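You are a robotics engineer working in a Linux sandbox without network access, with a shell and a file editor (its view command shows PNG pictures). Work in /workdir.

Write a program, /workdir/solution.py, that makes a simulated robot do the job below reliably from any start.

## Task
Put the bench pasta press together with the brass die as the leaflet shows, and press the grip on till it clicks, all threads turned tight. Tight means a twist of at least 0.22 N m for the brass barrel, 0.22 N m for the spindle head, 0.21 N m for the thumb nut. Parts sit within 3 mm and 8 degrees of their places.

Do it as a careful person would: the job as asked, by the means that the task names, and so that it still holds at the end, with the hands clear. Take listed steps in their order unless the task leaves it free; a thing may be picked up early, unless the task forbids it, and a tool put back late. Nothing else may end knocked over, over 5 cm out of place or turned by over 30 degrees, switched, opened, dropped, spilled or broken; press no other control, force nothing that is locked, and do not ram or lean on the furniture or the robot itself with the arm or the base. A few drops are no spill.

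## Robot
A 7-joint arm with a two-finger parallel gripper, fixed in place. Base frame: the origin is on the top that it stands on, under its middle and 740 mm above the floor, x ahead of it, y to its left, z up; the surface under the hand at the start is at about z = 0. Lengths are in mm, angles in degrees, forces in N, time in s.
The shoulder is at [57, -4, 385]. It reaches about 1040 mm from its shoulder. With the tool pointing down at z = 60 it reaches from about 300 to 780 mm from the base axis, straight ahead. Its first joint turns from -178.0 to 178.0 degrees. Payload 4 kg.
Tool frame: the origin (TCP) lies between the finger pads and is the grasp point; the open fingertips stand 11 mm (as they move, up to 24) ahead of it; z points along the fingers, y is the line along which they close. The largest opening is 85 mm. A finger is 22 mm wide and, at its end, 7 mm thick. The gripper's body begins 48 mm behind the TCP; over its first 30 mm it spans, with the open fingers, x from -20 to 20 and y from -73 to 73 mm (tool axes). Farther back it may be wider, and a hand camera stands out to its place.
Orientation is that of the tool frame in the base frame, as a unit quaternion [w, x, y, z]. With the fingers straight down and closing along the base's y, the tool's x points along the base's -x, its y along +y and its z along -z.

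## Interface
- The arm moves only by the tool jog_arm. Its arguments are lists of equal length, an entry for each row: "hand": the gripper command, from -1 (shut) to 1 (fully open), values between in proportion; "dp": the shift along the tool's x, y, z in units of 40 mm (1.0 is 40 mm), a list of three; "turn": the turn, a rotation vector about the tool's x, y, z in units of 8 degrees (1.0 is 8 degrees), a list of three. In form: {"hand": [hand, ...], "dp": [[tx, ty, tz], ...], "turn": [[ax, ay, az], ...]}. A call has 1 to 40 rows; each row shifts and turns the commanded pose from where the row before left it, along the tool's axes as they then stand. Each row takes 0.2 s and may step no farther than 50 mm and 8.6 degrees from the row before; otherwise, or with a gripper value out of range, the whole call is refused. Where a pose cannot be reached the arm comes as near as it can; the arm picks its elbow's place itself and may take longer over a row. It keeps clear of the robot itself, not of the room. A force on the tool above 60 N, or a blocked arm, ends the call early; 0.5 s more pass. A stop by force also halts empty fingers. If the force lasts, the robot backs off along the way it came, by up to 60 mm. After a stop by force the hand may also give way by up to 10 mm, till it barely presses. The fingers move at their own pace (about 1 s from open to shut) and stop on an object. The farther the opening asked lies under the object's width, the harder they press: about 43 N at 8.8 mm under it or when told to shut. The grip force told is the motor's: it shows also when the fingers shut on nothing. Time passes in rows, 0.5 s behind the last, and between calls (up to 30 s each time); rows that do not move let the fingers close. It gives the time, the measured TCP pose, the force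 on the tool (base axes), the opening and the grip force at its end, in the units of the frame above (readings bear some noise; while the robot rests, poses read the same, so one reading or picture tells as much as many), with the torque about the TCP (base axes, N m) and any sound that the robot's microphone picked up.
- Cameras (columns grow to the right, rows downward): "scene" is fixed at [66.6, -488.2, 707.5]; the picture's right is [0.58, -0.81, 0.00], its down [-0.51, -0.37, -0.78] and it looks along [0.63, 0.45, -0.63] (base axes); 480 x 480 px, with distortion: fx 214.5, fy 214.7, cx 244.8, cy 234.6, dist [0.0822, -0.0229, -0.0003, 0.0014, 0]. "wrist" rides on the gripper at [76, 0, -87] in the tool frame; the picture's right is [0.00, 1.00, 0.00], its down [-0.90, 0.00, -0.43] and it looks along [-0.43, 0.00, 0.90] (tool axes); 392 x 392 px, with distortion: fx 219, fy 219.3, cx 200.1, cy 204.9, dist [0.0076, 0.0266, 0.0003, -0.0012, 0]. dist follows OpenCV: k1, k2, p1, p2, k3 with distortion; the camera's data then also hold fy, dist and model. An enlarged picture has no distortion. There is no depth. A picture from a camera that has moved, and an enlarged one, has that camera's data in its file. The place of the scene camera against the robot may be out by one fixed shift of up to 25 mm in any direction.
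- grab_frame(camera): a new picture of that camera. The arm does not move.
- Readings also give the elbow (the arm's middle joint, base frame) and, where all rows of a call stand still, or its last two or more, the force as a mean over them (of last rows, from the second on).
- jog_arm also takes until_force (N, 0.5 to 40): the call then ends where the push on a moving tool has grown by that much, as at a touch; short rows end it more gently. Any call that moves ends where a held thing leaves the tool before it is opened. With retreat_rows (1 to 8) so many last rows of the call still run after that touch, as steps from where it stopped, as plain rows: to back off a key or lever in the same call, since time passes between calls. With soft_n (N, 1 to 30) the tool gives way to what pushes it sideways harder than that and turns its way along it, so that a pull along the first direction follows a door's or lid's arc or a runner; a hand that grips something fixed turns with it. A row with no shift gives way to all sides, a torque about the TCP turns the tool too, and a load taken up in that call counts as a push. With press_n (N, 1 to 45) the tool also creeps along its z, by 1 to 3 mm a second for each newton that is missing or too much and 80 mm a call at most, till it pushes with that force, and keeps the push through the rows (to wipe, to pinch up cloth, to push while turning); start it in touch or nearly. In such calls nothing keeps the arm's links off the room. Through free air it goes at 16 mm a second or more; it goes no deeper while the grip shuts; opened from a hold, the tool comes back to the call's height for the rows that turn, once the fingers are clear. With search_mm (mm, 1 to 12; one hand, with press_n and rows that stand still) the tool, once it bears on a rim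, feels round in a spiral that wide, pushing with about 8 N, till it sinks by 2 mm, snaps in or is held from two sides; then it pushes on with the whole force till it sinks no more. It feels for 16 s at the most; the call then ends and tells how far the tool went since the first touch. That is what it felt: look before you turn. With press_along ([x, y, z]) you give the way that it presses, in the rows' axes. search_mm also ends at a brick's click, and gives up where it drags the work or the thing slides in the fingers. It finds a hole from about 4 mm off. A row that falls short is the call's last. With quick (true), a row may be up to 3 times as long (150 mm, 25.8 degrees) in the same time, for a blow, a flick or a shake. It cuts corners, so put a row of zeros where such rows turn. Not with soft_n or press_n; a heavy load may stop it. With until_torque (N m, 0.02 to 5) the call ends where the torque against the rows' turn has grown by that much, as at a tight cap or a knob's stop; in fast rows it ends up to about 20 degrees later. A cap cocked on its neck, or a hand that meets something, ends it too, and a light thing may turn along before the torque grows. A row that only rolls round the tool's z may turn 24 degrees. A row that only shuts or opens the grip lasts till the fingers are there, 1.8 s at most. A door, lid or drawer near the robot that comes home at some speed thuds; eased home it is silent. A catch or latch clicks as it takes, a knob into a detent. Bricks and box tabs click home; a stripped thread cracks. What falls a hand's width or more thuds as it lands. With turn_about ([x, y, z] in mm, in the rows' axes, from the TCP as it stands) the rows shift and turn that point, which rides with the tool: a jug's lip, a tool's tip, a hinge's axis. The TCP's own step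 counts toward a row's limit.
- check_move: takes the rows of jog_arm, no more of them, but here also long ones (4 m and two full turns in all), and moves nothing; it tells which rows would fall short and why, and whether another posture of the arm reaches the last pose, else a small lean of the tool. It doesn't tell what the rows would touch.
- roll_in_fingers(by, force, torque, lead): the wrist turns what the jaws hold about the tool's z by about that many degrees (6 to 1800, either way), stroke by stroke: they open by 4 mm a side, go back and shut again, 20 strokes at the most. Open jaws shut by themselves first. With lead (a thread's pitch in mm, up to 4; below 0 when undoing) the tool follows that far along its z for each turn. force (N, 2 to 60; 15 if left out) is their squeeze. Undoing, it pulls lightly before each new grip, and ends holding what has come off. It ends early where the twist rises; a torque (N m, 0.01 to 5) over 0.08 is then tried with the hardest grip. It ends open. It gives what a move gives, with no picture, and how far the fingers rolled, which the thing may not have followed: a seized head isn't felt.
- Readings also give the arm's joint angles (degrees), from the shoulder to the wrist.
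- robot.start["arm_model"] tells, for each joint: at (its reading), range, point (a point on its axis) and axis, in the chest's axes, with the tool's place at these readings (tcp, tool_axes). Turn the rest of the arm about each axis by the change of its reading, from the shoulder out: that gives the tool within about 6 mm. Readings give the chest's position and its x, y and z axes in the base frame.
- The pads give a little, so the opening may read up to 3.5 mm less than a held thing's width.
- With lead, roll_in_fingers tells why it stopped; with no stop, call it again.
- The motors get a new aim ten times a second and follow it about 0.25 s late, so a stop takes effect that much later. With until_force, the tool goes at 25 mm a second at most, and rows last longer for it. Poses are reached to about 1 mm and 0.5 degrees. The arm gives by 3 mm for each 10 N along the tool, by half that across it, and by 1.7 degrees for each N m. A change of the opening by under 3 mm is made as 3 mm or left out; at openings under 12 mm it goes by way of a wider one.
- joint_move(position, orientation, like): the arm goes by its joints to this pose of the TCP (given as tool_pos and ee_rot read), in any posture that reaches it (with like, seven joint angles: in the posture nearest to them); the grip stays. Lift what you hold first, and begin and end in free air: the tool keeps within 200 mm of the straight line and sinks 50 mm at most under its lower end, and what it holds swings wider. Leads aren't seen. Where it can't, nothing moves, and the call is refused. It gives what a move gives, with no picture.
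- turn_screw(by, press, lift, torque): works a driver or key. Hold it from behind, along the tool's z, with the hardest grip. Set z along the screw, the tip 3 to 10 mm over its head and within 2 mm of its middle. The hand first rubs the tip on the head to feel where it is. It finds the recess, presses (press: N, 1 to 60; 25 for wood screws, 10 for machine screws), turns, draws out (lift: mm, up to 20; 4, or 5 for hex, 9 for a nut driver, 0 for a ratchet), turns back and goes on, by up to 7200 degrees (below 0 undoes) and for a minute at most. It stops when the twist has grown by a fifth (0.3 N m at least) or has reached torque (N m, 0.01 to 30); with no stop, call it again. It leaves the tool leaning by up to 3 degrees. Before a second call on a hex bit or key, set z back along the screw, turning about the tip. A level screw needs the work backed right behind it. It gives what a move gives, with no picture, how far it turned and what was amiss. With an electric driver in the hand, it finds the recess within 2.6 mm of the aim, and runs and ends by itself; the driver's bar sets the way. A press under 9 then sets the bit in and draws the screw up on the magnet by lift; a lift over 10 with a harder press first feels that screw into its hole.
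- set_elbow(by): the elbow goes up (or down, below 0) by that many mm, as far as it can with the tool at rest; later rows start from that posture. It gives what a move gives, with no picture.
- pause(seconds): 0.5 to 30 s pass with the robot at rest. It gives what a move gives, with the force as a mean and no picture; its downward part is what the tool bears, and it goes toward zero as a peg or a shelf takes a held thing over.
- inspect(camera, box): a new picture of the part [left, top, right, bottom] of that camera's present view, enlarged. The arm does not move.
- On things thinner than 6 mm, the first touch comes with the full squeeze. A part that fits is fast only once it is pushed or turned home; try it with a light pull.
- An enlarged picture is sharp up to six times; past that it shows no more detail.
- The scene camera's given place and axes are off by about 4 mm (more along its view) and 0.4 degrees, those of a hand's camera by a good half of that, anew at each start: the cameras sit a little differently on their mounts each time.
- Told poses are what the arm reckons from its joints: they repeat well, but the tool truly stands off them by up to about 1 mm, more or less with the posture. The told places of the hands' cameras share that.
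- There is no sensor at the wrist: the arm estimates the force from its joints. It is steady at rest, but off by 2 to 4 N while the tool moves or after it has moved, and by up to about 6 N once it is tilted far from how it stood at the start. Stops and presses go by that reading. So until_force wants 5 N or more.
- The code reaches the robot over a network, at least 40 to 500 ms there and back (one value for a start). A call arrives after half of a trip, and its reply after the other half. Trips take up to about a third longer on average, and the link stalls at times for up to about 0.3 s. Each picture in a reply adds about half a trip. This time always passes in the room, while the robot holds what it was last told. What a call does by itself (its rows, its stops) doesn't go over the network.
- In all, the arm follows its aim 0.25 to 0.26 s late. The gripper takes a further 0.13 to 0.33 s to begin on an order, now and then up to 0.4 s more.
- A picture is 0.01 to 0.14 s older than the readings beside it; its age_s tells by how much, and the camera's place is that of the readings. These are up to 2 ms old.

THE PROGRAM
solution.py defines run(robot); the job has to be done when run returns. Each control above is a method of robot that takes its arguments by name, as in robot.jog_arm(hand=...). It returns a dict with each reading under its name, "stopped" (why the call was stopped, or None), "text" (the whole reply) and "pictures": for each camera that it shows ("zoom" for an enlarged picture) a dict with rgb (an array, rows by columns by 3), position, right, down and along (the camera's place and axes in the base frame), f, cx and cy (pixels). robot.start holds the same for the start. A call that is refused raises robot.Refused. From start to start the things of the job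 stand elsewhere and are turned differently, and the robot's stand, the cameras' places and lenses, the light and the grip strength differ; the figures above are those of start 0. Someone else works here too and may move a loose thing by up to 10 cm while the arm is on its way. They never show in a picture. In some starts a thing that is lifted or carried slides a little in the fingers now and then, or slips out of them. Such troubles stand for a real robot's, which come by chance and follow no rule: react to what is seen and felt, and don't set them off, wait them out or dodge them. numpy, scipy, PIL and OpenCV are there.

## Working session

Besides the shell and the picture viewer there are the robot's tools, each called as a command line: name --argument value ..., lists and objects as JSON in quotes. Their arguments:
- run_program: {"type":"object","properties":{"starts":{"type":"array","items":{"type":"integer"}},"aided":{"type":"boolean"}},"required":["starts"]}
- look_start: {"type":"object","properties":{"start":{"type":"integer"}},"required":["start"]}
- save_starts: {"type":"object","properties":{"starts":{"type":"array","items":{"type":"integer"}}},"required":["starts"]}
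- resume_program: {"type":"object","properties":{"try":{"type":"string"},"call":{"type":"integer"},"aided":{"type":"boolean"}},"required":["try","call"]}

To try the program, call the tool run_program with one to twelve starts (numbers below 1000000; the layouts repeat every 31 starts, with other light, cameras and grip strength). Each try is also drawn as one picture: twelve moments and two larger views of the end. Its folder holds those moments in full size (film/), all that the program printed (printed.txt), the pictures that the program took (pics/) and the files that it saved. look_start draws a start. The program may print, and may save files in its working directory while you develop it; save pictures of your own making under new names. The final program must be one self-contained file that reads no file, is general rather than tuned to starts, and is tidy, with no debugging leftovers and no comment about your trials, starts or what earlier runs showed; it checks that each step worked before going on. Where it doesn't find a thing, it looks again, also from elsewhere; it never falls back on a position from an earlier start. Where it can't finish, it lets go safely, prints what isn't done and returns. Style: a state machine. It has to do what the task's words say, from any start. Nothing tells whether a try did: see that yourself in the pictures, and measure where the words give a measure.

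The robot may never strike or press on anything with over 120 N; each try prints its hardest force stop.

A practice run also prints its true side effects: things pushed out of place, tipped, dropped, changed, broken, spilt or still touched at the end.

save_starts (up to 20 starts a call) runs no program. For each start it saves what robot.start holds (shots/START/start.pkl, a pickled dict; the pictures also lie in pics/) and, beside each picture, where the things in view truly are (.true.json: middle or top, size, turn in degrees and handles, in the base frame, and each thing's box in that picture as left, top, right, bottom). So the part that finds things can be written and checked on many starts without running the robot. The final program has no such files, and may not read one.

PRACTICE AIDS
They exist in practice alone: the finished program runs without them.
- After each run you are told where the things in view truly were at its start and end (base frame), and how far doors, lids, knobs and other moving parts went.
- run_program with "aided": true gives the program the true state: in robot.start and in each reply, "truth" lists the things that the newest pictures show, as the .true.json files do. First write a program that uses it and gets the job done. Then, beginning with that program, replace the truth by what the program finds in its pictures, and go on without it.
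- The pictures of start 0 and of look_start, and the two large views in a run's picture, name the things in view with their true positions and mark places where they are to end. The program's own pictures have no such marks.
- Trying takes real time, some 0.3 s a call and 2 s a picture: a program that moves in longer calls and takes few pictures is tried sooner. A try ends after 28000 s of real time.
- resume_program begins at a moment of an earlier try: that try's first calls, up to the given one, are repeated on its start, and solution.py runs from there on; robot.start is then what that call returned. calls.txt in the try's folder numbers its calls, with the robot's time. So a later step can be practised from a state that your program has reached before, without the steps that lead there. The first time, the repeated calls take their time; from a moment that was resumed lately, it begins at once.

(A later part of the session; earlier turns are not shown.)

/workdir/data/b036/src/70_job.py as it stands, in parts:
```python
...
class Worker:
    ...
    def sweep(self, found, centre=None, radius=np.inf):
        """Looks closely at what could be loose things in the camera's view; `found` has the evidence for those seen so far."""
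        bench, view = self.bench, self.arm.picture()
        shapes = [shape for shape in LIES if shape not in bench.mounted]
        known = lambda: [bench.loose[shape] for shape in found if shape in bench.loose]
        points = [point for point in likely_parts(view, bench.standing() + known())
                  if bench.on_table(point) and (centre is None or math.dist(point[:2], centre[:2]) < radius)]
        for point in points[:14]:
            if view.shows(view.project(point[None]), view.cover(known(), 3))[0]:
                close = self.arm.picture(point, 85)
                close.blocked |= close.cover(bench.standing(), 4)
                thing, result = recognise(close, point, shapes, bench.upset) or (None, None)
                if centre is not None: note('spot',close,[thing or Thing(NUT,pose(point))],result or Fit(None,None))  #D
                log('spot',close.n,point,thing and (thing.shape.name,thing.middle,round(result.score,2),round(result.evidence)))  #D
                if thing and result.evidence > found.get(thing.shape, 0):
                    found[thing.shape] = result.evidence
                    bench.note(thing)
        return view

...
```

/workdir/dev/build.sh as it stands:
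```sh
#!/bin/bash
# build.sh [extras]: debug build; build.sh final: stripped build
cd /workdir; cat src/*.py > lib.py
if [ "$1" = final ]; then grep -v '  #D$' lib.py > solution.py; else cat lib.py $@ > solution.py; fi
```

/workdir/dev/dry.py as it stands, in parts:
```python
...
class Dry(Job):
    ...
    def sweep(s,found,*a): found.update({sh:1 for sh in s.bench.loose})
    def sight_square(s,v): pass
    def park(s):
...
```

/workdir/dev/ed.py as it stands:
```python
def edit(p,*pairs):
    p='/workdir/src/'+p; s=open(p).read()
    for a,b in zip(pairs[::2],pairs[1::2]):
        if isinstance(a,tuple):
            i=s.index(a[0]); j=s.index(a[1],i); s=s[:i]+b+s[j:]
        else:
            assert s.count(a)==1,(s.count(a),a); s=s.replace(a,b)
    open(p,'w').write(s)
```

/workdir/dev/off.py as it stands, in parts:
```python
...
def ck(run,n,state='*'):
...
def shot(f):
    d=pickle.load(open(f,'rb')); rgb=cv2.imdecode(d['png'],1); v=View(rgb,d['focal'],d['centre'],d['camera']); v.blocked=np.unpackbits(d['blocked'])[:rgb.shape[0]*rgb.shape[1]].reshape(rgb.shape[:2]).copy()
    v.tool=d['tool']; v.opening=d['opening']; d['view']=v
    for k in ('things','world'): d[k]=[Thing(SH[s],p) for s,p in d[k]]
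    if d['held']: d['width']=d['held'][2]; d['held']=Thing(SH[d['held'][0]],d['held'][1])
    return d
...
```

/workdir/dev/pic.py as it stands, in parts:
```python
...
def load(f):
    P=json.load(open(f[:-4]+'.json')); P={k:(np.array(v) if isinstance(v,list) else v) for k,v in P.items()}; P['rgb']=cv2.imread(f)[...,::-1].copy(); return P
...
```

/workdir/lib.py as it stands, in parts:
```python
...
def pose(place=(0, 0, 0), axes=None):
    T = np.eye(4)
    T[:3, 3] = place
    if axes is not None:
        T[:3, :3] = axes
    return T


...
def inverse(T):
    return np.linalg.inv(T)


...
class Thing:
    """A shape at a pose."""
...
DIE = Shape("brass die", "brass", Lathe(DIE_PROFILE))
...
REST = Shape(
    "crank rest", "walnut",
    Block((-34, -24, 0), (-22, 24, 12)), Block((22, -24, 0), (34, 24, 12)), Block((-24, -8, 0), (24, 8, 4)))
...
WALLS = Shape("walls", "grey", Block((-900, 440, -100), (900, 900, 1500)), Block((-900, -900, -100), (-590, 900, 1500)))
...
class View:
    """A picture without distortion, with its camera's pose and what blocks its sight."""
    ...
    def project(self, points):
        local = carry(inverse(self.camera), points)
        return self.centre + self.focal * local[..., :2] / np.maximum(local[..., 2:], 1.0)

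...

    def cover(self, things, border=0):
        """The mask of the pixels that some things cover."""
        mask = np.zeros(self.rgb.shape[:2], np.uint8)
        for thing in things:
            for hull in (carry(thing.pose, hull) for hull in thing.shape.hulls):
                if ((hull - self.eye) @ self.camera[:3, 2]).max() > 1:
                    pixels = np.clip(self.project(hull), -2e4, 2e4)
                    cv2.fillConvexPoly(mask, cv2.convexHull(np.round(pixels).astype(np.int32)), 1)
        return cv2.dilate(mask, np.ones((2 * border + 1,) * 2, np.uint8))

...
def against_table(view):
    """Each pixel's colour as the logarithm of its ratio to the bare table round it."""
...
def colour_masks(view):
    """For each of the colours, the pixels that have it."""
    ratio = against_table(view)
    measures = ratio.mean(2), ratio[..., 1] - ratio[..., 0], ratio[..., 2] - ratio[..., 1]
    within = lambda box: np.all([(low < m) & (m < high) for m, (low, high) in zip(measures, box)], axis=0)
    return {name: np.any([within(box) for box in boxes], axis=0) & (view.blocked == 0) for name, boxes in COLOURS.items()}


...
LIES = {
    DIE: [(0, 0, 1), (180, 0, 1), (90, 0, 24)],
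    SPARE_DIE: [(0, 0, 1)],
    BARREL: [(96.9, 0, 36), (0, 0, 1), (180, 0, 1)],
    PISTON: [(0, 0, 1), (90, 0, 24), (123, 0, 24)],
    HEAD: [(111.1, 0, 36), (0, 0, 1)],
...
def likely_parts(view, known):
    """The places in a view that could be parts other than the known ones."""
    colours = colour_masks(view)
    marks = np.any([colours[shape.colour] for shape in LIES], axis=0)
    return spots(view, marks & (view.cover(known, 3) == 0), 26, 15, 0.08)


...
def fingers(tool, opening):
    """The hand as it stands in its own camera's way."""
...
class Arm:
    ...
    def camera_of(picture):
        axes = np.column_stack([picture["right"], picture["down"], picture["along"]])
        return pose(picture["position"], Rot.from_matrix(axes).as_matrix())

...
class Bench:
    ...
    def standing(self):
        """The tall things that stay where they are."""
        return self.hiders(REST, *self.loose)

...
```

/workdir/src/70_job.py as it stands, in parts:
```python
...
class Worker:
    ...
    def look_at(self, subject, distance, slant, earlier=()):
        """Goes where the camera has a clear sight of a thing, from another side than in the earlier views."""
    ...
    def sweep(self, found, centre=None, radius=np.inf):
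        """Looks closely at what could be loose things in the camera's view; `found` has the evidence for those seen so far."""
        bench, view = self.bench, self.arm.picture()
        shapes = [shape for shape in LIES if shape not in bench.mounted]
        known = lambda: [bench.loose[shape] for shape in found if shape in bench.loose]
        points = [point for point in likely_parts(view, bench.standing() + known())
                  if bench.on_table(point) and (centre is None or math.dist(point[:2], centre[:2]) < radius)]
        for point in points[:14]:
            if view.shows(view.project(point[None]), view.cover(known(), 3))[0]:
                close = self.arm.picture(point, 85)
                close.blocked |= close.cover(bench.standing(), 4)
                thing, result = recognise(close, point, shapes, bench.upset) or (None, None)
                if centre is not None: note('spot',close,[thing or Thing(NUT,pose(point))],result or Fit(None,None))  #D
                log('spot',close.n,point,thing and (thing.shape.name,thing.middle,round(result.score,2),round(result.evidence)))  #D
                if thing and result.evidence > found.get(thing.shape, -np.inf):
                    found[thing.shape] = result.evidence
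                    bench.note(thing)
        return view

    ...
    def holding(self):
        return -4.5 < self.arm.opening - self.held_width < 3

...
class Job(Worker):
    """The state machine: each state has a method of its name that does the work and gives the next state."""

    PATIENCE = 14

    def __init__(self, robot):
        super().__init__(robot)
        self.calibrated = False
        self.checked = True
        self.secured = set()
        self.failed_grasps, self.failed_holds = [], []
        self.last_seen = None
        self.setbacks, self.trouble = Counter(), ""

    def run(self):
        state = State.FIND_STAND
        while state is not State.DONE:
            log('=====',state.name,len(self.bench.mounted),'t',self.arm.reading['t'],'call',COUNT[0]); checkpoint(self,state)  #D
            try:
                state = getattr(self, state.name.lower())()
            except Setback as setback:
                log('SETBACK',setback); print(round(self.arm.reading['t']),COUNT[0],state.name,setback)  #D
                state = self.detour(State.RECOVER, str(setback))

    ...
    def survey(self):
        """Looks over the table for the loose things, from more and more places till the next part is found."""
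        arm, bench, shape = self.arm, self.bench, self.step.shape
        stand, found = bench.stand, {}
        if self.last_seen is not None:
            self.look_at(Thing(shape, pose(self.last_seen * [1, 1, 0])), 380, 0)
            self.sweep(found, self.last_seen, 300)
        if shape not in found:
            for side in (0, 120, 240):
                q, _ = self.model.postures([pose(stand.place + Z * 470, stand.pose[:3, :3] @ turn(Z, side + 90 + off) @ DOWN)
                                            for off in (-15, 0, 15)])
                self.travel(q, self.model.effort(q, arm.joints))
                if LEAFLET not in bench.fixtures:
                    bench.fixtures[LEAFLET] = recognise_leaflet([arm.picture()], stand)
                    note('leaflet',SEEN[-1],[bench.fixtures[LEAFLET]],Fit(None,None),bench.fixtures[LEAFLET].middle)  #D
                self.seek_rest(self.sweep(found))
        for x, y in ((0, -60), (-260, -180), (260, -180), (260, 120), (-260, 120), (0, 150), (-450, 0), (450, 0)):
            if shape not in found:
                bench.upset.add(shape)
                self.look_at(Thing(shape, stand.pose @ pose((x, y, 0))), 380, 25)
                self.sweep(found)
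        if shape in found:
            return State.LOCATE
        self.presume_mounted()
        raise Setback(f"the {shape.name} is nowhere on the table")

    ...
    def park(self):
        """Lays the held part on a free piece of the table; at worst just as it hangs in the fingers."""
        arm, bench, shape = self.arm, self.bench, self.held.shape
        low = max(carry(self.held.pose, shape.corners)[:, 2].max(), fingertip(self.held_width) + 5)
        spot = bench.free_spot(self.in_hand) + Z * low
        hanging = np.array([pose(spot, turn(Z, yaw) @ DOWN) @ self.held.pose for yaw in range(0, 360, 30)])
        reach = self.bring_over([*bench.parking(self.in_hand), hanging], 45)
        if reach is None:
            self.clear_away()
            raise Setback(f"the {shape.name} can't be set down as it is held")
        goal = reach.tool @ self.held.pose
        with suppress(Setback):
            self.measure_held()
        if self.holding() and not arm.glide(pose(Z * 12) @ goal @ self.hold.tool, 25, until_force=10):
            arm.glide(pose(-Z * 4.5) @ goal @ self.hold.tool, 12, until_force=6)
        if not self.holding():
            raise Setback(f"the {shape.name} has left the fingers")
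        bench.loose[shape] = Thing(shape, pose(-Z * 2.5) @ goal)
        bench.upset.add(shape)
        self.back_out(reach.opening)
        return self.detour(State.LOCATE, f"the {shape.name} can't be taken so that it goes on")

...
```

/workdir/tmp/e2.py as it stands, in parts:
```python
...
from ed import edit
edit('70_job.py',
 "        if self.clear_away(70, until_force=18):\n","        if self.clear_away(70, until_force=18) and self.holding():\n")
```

```bash
cd /workdir; python - <<'E'
import sys; sys.path.insert(0,'dev')
from ed import edit
edit('70_job.py','found.get(thing.shape, -np.inf)','found.get(thing.shape, 0)')
E
grep -v '^>>' data/b037/037_start147/log.txt | grep -n -E "barrel|SETBACK" | head -12 | cut -c1-170; echo; grep -v '^>>' data/b037/037_start152/log.txt | grep -n -E "brass die|SETBACK" | head -10 | cut -c1-170; sed -n 1,30p dev/keep.sh; cat dev/lint.py
```

```text
9:spot 19 [390.2  -7.9  15. ] ('brass barrel', array([385.6,  12.4,  33. ]), 0.7, 309)
42:SETBACK the brass barrel is no longer where it was
47:spot 64 brass barrel score 0.78 len 649
48:spot 64 [379.5  38.9  15. ] ('brass barrel', array([385.,  12.,  33.]), 0.78, 246)
54:spot 69 brass barrel score 0.72 len 689
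55:spot 69 [379.8  35.1  15. ] ('brass barrel', array([385.3,  12.1,  33. ]), 0.72, 221)
61:refine 73 brass barrel score 0.7 len 1666 [385.4  12.1  33. ] 97
62:refine 75 brass barrel score 0.7 len 1666 [385.4  12.1  33. ] 97
65:confirm 78 brass barrel score 0.73 len 912 [-0.2 -0.6 -0.2] [-0.2 -0.5  0. ] 0.73
66:held 83 brass barrel score 0.72 len 721 ([0.72, 0.71, 0.71, 0.71, 0.62], 5) [1.  0.5] [396.8 -34.8 108.9]
68:held 87 brass barrel score 0.67 len 734 ([0.67, 0.66, 0.66, 0.51, 0.58], 5) [0.1 0.1] [487.8 -62.8 123.5]
72:held 90 brass barrel score 0.78 len 648 ([0.78, 0.78, 0.78, 0.62, 0.57], 5) [0.5 0.6] [487.2 -63.6  95. ]

6:spot 17 [153.8 304.   15. ] ('brass die', array([153.1, 303.6,   9. ]), 0.69, 122)
17:SETBACK the brass die is no longer where it was
22:spot 37 brass die score 0.73 len 328
23:spot 37 [150.5 310.2  15. ] ('brass die', array([153. , 303.9,   9. ]), 0.73, 109)
33:spot 44 brass die score 0.69 len 409
34:spot 44 [153.5 303.9  15. ] ('brass die', array([153.1, 303.8,   9. ]), 0.69, 120)
38:refine 47 brass die score 0.84 len 827 [153.1 303.5   9. ] 0
39:refine 49 brass die score 0.84 len 827 [153.1 303.5   9. ] 0
42:confirm 52 brass die score 0.94 len 418 [-0.1  0.3  0.2] [-0.1  0.2 -0. ] 0.95
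43:held 57 brass die score 1.0 len 242 ([1.0, 1.0, 1.0, 1.0, 1.0], 5) [0.1 0.4] [152.7 303.4  69.7]
#!/bin/bash
# keep.sh NNN
cd /workdir; for d in runs/$1_*; do n=$(basename $d); mkdir -p data/b$1/$n; cp -r $d/dbg $d/log.txt $d/printed.txt $d/calls.txt $d/film.png data/b$1/$n/ 2>/dev/null; done
import ast,re,collections,builtins
src=open('/workdir/solution.py').read(); T=ast.parse(src)
loads=collections.Counter(); 
for n in ast.walk(T):
    if isinstance(n,ast.Name) and isinstance(n.ctx,ast.Load): loads[n.id]+=1
    if isinstance(n,ast.Attribute) and isinstance(n.ctx,ast.Load): loads[n.attr]+=1
defs=set()
for n in ast.walk(T):
    if isinstance(n,(ast.FunctionDef,ast.ClassDef)):
        defs.add(n.name)
        if not loads[n.name] and not n.name.startswith('__') and not loads[n.name.upper()]: print('unused def',n.name)
    if isinstance(n,ast.Attribute) and isinstance(n.ctx,ast.Store) and not loads[n.attr]: print('unused attr',n.attr)
    if isinstance(n,ast.alias):
        defs.add(n.asname or n.name)
        if not loads[n.asname or n.name]: print('unused import',n.name)
    if isinstance(n,ast.Name) and isinstance(n.ctx,ast.Store): defs.add(n.id)
    if isinstance(n,ast.arg): defs.add(n.arg)
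    if isinstance(n,ast.ExceptHandler) and n.name: defs.add(n.name)
for n in ast.walk(T):
    if isinstance(n,ast.Name) and isinstance(n.ctx,ast.Load) and n.id not in defs and not hasattr(builtins,n.id): print('undefined',n.id,n.lineno)
for n in T.body:
    for m in ([n] if not isinstance(n,ast.ClassDef) else n.body):
        if isinstance(m,(ast.Assign,ast.AnnAssign)):
            for t in ast.walk(m):
                if isinstance(t,ast.Name) and isinstance(t.ctx,ast.Store) and not loads[t.id]: print('unused const',t.id)
        if isinstance(m,ast.FunctionDef):
            L={x.id for x in ast.walk(m) if isinstance(x,ast.Name) and isinstance(x.ctx,ast.Load)}
            for x in ast.walk(m):
                if isinstance(x,ast.Name) and isinstance(x.ctx,ast.Store) and x.id not in L and x.id!='_': print('unused local',m.name,x.id)
                if isinstance(x,ast.arg) and x.arg not in L and x.arg!='self': print('unused arg',m.name,x.arg)
for i,l in enumerate(src.split('\n'),1):
    if len(l)>130: print('long',i,l.strip()[:90])
    if l!=l.rstrip(): print('trailing',i)
print('blank runs',[src[:m.start()].count('\n') for m in re.finditer(r'\n{4,}',src)], 'prints',re.findall(r'print\(.{0,50}',src))
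```

```bash
cd /workdir; grep -v '^>>' data/b037/037_start147/log.txt | sed -n 34,43p | cut -c1-150; grep -v '^>>' data/b037/037_start152/log.txt | sed -n 13,18p | cut -c1-150; ls data/b037/037_start147/dbg | grep -E '^0(5[4-9]|6[0-1]).*jpg'; ls data/b037/037_start152/dbg | grep -E '^03[0-3].*jpg';  python - <<'E'
import cv2,numpy as np,glob
fs=sorted(glob.glob('data/b037/037_start147/dbg/05[6-9]_spot.jpg'))+sorted(glob.glob('data/b037/037_start152/dbg/03[0-2]_spot.jpg'))
ims=[cv2.resize(cv2.imread(f),(392,392)) for f in fs]
cv2.imwrite('tmp/m.png',np.hstack(ims))
E
grep -c "no longer where" data/b03[4-7]/*/log.txt | grep -v ':0'
```

```text
held 51 brass die score 0.96 len 235 ([0.96, 0.96, 0.96, 0.96, 0.96], 5) [0.3 0.1] [487.8 -63.   96.1]
===== CHECK 1 t 126.4 call 53
check 55 brass die score 0.89 len 408 [ 0.7 -0.2 -0.1] 0.5 0.0
===== LOCATE 1 t 128.8 call 55
spot 58 thumb nut score 0.0 len 0
spot 58 [378.5  35.7  15. ] None
spot 59 thumb nut score 0.0 len 0
spot 59 [460.5   9.5  15. ] None
SETBACK the brass barrel is no longer where it was
===== RECOVER 1 t 133.3 call 59
spot 24 [627.7 236.3  15. ] ('spindle head', array([646.9, 231.9,  19.2]), 0.72, 239)
spot 25 [ 21.3 226.7  15. ] ('blue die', array([ 19.4, 210.2,   9. ]), 0.79, 78)
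spot 28 [441.1 103.   15. ] ('wooden grip', array([437.7, 105.4,  12.8]), 0.87, 96)
===== LOCATE 0 t 69.4 call 30
SETBACK the brass die is no longer where it was
===== RECOVER 0 t 73.5 call 32
055_check.jpg
058_spot.jpg
059_spot.jpg
data/b034/034_start59/log.txt:1
data/b037/037_start145/log.txt:6
data/b037/037_start147/log.txt:1
data/b037/037_start152/log.txt:1
```

View /workdir/tmp/m.png

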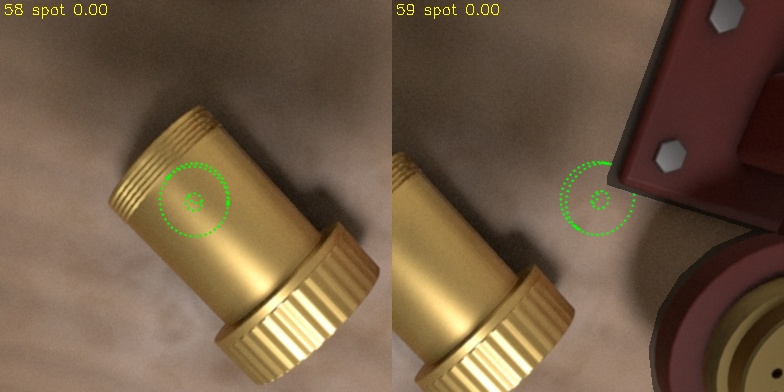

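```bash
cd /workdir; ls runs/037_start152/pics | head -40 | tr '\n' ' '; python - <<'E'
import cv2,numpy as np,glob
fs=sorted(glob.glob('runs/037_start152/pics/032_*.png'))+sorted(glob.glob('runs/037_start152/pics/043_*.png'))
print(fs)
ims=[cv2.resize(cv2.imread(f),(588,588)) for f in fs]
cv2.imwrite('tmp/m.png',np.hstack(ims))
E
```

```text
000_scene.json 000_scene.png 000_wrist.json 000_wrist.png 001_zoom.json 001_zoom.png 002_zoom.json 002_zoom.png 003_zoom.json 003_zoom.png 005_zoom.json 005_zoom.png 008_zoom.json 008_zoom.png 010_zoom.json 010_zoom.png 013_zoom.json 013_zoom.png 016_zoom.json 016_zoom.png 019_zoom.json 019_zoom.png 020_zoom.json 020_zoom.png 021_zoom.json 021_zoom.png 022_zoom.json 022_zoom.png 023_zoom.json 023_zoom.png 024_zoom.json 024_zoom.png 025_zoom.json 025_zoom.png 026_zoom.json 026_zoom.png 027_zoom.json 027_zoom.png 029_zoom.json 029_zoom.png ['runs/037_start152/pics/043_zoom.png']
```

View /workdir/tmp/m.png

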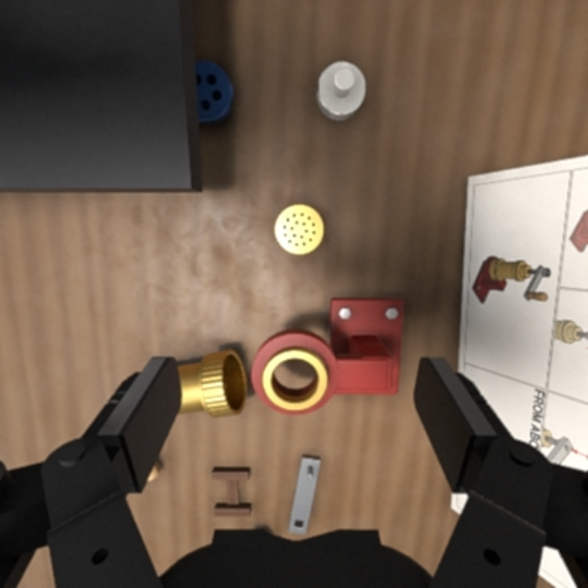

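```bash
cd /workdir; ls runs/037_start152/pics | grep -E '^03.*png' | tr '\n' ' '; python - <<'E'
import cv2,numpy as np,glob
fs=sorted(glob.glob('runs/037_start152/pics/03[1-4]_*.png'))
print(fs)
ims=[cv2.resize(cv2.imread(f),(588,588)) for f in fs]
cv2.imwrite('tmp/m.png',np.hstack(ims))
E
```

```text
030_zoom.png 033_zoom.png 034_zoom.png 037_zoom.png 039_zoom.png ['runs/037_start152/pics/033_zoom.png', 'runs/037_start152/pics/034_zoom.png']
```

View /workdir/tmp/m.png

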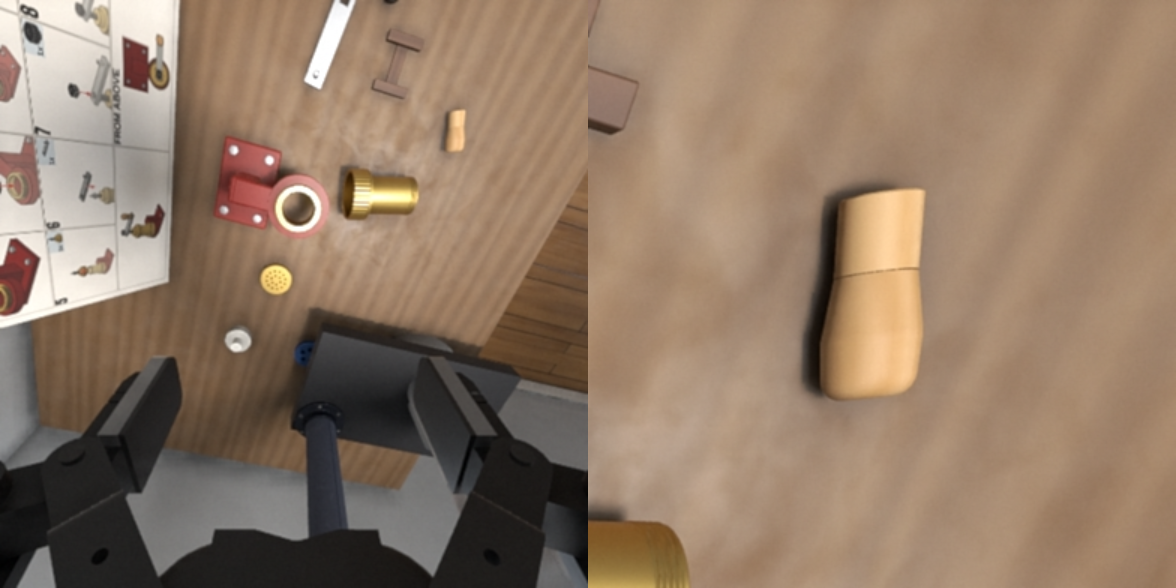

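```bash
cd /workdir; python - <<'E'
import sys; sys.path.insert(0,'dev')
from ed import edit
edit('70_job.py',
'''        """Looks closely at what could be loose things in the camera's view; `found` has the evidence for those seen so far."""
''',
'''        """Looks closely at what could be loose things in the camera's view, or at those round a centre and at that centre.

        `found` has the evidence for the things seen so far.
        """
''',
'''        for point in points[:14]:
''',
'''        for point in points[:14] + ([] if centre is None else [centre]):
''',
'''            self.look_at(Thing(shape, pose(self.last_seen * [1, 1, 0])), 380, 0)
            self.sweep(found, self.last_seen, 300)
''',
'''            below = self.last_seen * [1, 1, 0]
            self.look_at(Thing(shape, pose(below)), 380, 0)
            self.sweep(found, below, 300)
''')
E
python - <<'E'
import cv2,numpy as np,glob
fs=sorted(glob.glob('/workdir/runs/037_start152/pics/03[79]_*.png'))
ims=[cv2.resize(cv2.imread(f),(500,500)) for f in fs]
cv2.imwrite('/workdir/tmp/m.png',np.hstack(ims))
E
```

```text
(no output)
```

View /workdir/tmp/m.png

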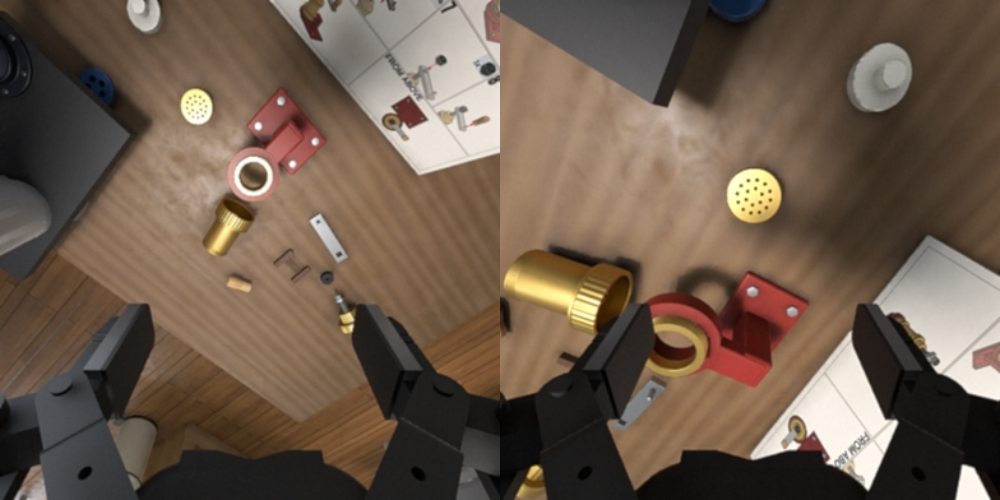

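```bash
cd /workdir; dev/build.sh; cat > tmp/t.py <<'E'
import sys; sys.path.insert(0,'dev')
from off import *
import json
j=ck('037_start152',30); a=j.arm
m=json.load(open('runs/037_start152/pics/039_zoom.json')); rgb=cv2.imread('runs/037_start152/pics/039_zoom.png')[...,::-1].copy()
v=View(rgb,m['f'],(m['cx']-.5,m['cy']-.5),a.camera_of(m)@a.mount_error)
tool=v.camera@inverse(a.mount); v.blocked=v.cover([fingers(tool,85)],3)
die=j.bench.loose[DIE]; px=v.project(die.middle).round().astype(int); print(px)
r=against_table(v); c=r[px[1]-12:px[1]+13:6,px[0]-12:px[0]+13:6].reshape(-1,3); np.set_printoptions(precision=2)
print(np.column_stack([c.mean(1),c[:,1]-c[:,0],c[:,2]-c[:,1]])[:8], rgb[px[1],px[0]+15])
print(likely_parts(v,j.bench.standing()), die.middle)
M=colour_masks(v); cov=v.cover(j.bench.standing(),3)
cv2.imwrite('tmp/m.png',np.hstack([np.dstack([M['brass']*255,cov*120,v.blocked*120]).astype('u1'),rgb[...,::-1]]))
E
python tmp/t.py
```

```text
[199 152]
[[ 0.68  0.18 -0.02]
 [ 0.53  0.16 -0.14]
 [ 0.66  0.17 -0.17]
 [ 0.75  0.18 -0.23]
 [ 0.76  0.14 -0.26]
 [ 0.54  0.16 -0.09]
 [ 0.7   0.19 -0.12]
 [ 0.56  0.17 -0.24]] [255 221 127]
[] [153.12 303.56   9.  ]
```

View /workdir/tmp/m.png

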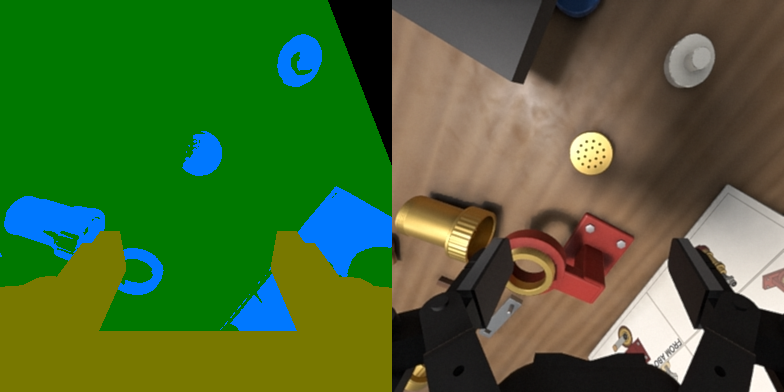

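```bash
cd /workdir; cp lib.py tmp/lib_old.py; python - <<'E'
import sys; sys.path.insert(0,'dev')
from ed import edit
edit('30_fit.py',
'''                if ((hull - self.eye) @ self.camera[:3, 2]).max() > 1:
                    pixels = np.clip(self.project(hull), -2e4, 2e4)
                    cv2.fillConvexPoly(mask, cv2.convexHull(np.round(pixels).astype(np.int32)), 1)
''',
'''                pixels = self.project(self.in_front(hull))
                if len(pixels):
                    cv2.fillConvexPoly(mask, cv2.convexHull(np.round(pixels).astype(np.int32)), 1)
''',
'''    def cover(self, things, border=0):
''',
'''    def in_front(self, hull, near=20.0):
        """Points that span the piece of a convex body that lies before the camera."""
        depth = (hull - self.eye) @ self.camera[:3, 2] - near
        ahead = depth > 0
        share = depth[ahead, None] / (depth[ahead, None] - depth[~ahead])
        cuts = hull[ahead, None] + share[..., None] * (hull[~ahead] - hull[ahead, None])
        return np.vstack([hull[ahead], cuts.reshape(-1, 3)])

    def cover(self, things, border=0):
''')
E
dev/build.sh; python tmp/t.py; cat > tmp/t2.py <<'E'
import sys; sys.path[:0]=['dev','tmp']
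from off import *
import lib_old, random
fs=glob.glob('data/b037/*/dbg/*_*.pkl'); fs=[f for f in fs if '_ck_' not in f]; random.seed(1); random.shuffle(fs)
df=[];ds=[];t0=t1=0
for f in fs[:400]:
    d=shot(f); v=d['view']; fg=[fingers(v.tool,v.opening)]; st=[t for t in d['world'] if t.shape not in (WALLS,REST) and t.shape not in LIES]
    a=time.time(); n1,n2=v.cover(fg,3),v.cover(st,3); t0+=time.time()-a
    a=time.time(); o1,o2=lib_old.View.cover(v,fg,3),lib_old.View.cover(v,st,3); t1+=time.time()-a
    df.append((n1!=o1).mean()); ds.append(((n2>o2).mean(),(n2<o2).mean(),f))
print('fingers diff max',max(df),'time',t0,t1)
print([(round(a,2),round(b,2),f[10:]) for a,b,f in ds if a>.003 or b>.003])
E
python tmp/t2.py
```

```text
[199 152]
[[ 0.68  0.18 -0.02]
 [ 0.53  0.16 -0.14]
 [ 0.66  0.17 -0.17]
 [ 0.75  0.18 -0.23]
 [ 0.76  0.14 -0.26]
 [ 0.54  0.16 -0.09]
 [ 0.7   0.19 -0.12]
 [ 0.56  0.17 -0.24]] [255 221 127]
[[ 17.02 345.13  15.  ]
 [346.46 151.6   15.  ]
 [151.04 311.36  15.  ]
 [322.3  205.85  15.  ]
 [ 29.56 224.37  15.  ]
 [122.01  64.94  15.  ]
 [464.78 315.32  15.  ]
 [124.83 162.98  15.  ]
 [203.28 387.93  15.  ]
 [ 67.33 547.32  15.  ]] [153.12 303.56   9.  ]
fingers diff max 0.0 time 0.4521951675415039 0.2791314125061035
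[(np.float64(0.0), np.float64(0.85), '037_start150/dbg/076_held.pkl'), (np.float64(0.0), np.float64(0.52), '037_start149/dbg/356_held.pkl'), (np.float64(0.0), np.float64(0.85), '037_start143/dbg/078_stack.pkl'), (np.float64(0.0), np.float64(0.85), '037_start143/dbg/078_held.pkl'), (np.float64(0.0), np.float64(0.85), '037_start143/dbg/076_held.pkl'), (np.float64(0.0), np.float64(0.86), '037_start146/dbg/121_held.pkl'), (np.float64(0.0), np.float64(0.01), '037_start149/dbg/253_held.pkl'), (np.float64(0.0), np.float64(0.01), '037_start145/dbg/139_confirm.pkl'), (np.float64(0.0), np.float64(0.01), '037_start149/dbg/253_stack.pkl'), (np.float64(0.0), np.float64(0.99), '037_start144/dbg/223_stack.pkl'), (np.float64(0.0), np.float64(0.52), '037_start149/dbg/353_stack.pkl'), (np.float64(0.0), np.float64(0.0), '037_start146/dbg/284_stack.pkl'), (np.float64(0.0), np.float64(0.99), '037_start144/dbg/223_held.pkl'), (np.float64(0.0), np.float64(1.0), '037_start153/dbg/275_held.pkl'), (np.float64(0.0), np.float64(0.85), '037_start150/dbg/076_stack.pkl'), (np.float64(0.0), np.float64(0.01), '037_start152/dbg/255_held.pkl'), (np.float64(0.0), np.float64(1.0), '037_start150/dbg/344_confirm.pkl'), (np.float64(0.0), np.float64(0.0), '037_start152/dbg/015_leaflet.pkl'), (np.float64(0.0), np.float64(0.85), '037_start143/dbg/076_stack.pkl'), (np.float64(0.0), np.float64(0.0), '037_start146/dbg/284_held.pkl')]
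```

View /workdir/tmp/m.png

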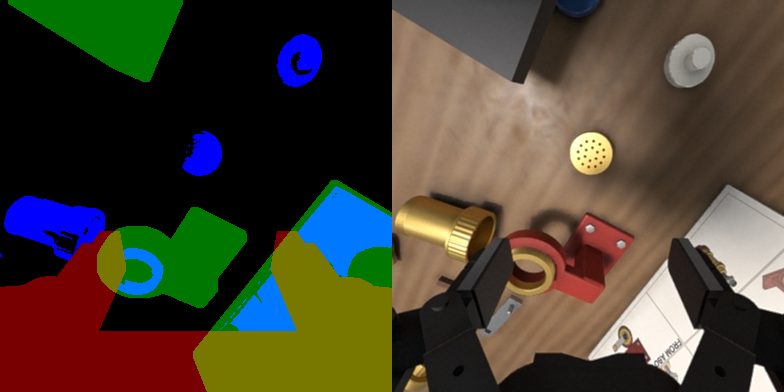

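```bash
cd /workdir; python - <<'E'
import sys; sys.path.insert(0,'dev')
from ed import edit
edit('70_job.py',
'''            except Setback as setback:
''','''            except self.TROUBLES as setback:
''',
'''    PATIENCE = 14
''','''    PATIENCE = 14
    TROUBLES = Setback, ValueError, cv2.error  # a picture or a plan with nothing in it raises one of the last two
''',
'''            with suppress(Setback):
                if self.held and self.holding():
                    lay_down()
        with suppress(Setback):
''','''            with suppress(*self.TROUBLES):
                if self.held and self.holding():
                    lay_down()
        with suppress(*self.TROUBLES):
''')
E
dev/build.sh final; python dev/lint.py; dev/build.sh; sed -i 's/    def sight_square(s,v): pass/    def sight_square(s,v): pass\n    def seek_rest(s,v): pass/' dev/dry.py; (python dev/dry.py all 0 > tmp/d0.txt & python dev/dry.py all 1 > tmp/d1.txt; wait); cat tmp/d0.txt tmp/d1.txt | awk '{print $2}' | sort | uniq -c; grep -h '!' tmp/d0.txt tmp/d1.txt | cut -c1-200
```

```text
blank runs [] prints ['print("The press is together: its threads are tight and ', 'print(f"Not done: {\', \'.join(missing)}; {trouble}.")']
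     31 True
```

run_program --starts '[176]'

```text
start 176: the program ran to its end; ended at 1358 s after 412 calls; force stops 0; side effects: none; picture: runs/038_start176/film.png
truly, at the start (base frame, mm): brass die middle [393.0, -65.0, 9.0], turned 158.0 degrees; piston middle [430.0, 101.0, 21.0], turned 45.0 degrees; crank arm middle [686.0, -413.0, 14.0], turned -149.0 degrees; brass barrel middle [224.0, -146.0, 33.0], turned -143.0 degrees; spindle head middle [565.0, -107.0, 19.0], turned 58.0 degrees; thumb nut middle [663.0, -312.0, 10.0], turned 43.0 degrees; wooden grip middle [459.0, -309.0, 13.0], turned 91.0 degrees; leaflet middle [551.0, 205.0, 133.0], turned -40.0 degrees; blue die middle [233.0, 64.0, 9.0], turned -45.0 degrees
truly, at the end (base frame, mm): crank arm middle [495.0, -105.0, 258.0], turned -81.0 degrees; brass barrel middle [488.0, -64.0, 138.0], turned 56.0 degrees; spindle head middle [488.0, -64.0, 220.0], turned -81.0 degrees; thumb nut middle [488.0, -64.0, 264.0], turned 21.0 degrees; wooden grip middle [502.0, -150.0, 280.0], turned 90.0 degrees; crank rest middle [571.0, -266.0, 6.0], turned -45.0 degrees
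The press is together: its threads are tight and the grip has clicked on.
```

```bash
cd /workdir; grep -v '^>>' runs/038_start176/log.txt | grep -E "^rest|=====|SETBACK|^plan" | cut -c1-150 | head -50
```

```text
===== FIND_STAND 0 t 0.0 call 0
===== CALIBRATE 0 t 0.0 call 2
===== SURVEY 0 t 41.1 call 12
rest? [([490.0, -69.0], 0.16, 149), ([558.0, -95.0], 0.18, 270), ([401.0, -79.0], 0.09, 353)]
rest? [([568.0, 86.0], 0.28, 326), ([478.0, -56.0], 0.18, 125), ([554.0, -63.0], 0.12, 190)]
rest? [([387.0, -60.0], 0.03, 322), ([389.0, -70.0], 0.12, 398), ([396.0, -53.0], 0.04, 329)]
rest? [([571.0, -267.0], 0.75, 512), ([548.0, -110.0], 0.23, 279), ([581.0, -294.0], 0.11, 553)]
rest 26 crank rest score 0.0 len 0 [ 570.7 -266.9    6. ]
===== LOCATE 0 t 84.3 call 32
===== TAKE 0 t 96.0 call 38
plan MOUNT 2.4 w 53 open 75.0 lean 0 pitch 0 [ 0.   0.  25.7] 1.4 0.0
===== MOUNT 0 t 119.3 call 48
===== CHECK 1 t 140.6 call 59
===== LOCATE 1 t 144.8 call 61
===== TAKE 1 t 157.8 call 67
plan MOUNT 2.0 w 54.8 open 76.8 lean 58 pitch 40 [ 4.9 -1.3 80.5] 0.6 0.3
===== MOUNT 1 t 175.2 call 75
===== CHECK 2 t 217.3 call 86
===== FASTEN 2 t 219.3 call 88
===== CHECK 2 t 386.7 call 115
===== LOCATE 2 t 392.4 call 118
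===== TAKE 2 t 404.6 call 125
plan MOUNT 2.5 w 18 open 40.0 lean 10 pitch 10 [ 2.  2. 55.] 1.4 0.0
===== MOUNT 2 t 425.2 call 133
===== CHECK 3 t 444.1 call 142
===== LOCATE 3 t 446.8 call 144
===== TAKE 3 t 460.6 call 152
plan PARK 2.0 w 64.8 open 85.0 lean 31 pitch 140 [ 3.4 -0.9 -2.6] 1.0 0.2
===== PARK 3 t 492.1 call 162
===== LOCATE 3 t 507.1 call 168
===== TAKE 3 t 516.2 call 174
plan MOUNT 2.5 w 39 open 61.0 lean 41 pitch 70 [13.6  0.  39. ] 1.1 0.0
===== MOUNT 3 t 543.1 call 183
===== CHECK 4 t 565.8 call 193
===== FASTEN 4 t 568.5 call 195
===== CHECK 4 t 745.6 call 224
===== LOCATE 4 t 751.6 call 228
rest? [([646.0, -394.0], 0.16, 509), ([709.0, -420.0], 0.12, 384), ([662.0, -448.0], 0.05, 479)]
===== TAKE 4 t 767.4 call 236
plan PARK 3.5 w 8 open 30.0 lean 20 pitch 20 [88.  -6.6 40.2] 3.0 0.0
===== PARK 4 t 789.9 call 244
===== LOCATE 4 t 807.9 call 251
rest? [([292.0, -296.0], 0.13, 375), ([291.0, -313.0], 0.23, 454), ([339.0, -252.0], 0.04, 458)]
===== TAKE 4 t 819.3 call 258
plan MOUNT 1.5 w 24 open 46.0 lean 0 pitch 0 [18.   0.  26.9] 0.9 0.0
===== MOUNT 4 t 843.9 call 266
===== CHECK 5 t 866.8 call 275
===== LOCATE 5 t 870.2 call 277
===== TAKE 5 t 884.3 call 285
plan MOUNT 1.7 w 27.6 open 49.6 lean 0 pitch 0 [ 0.   0.  30.2] 1.3 0.0
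```

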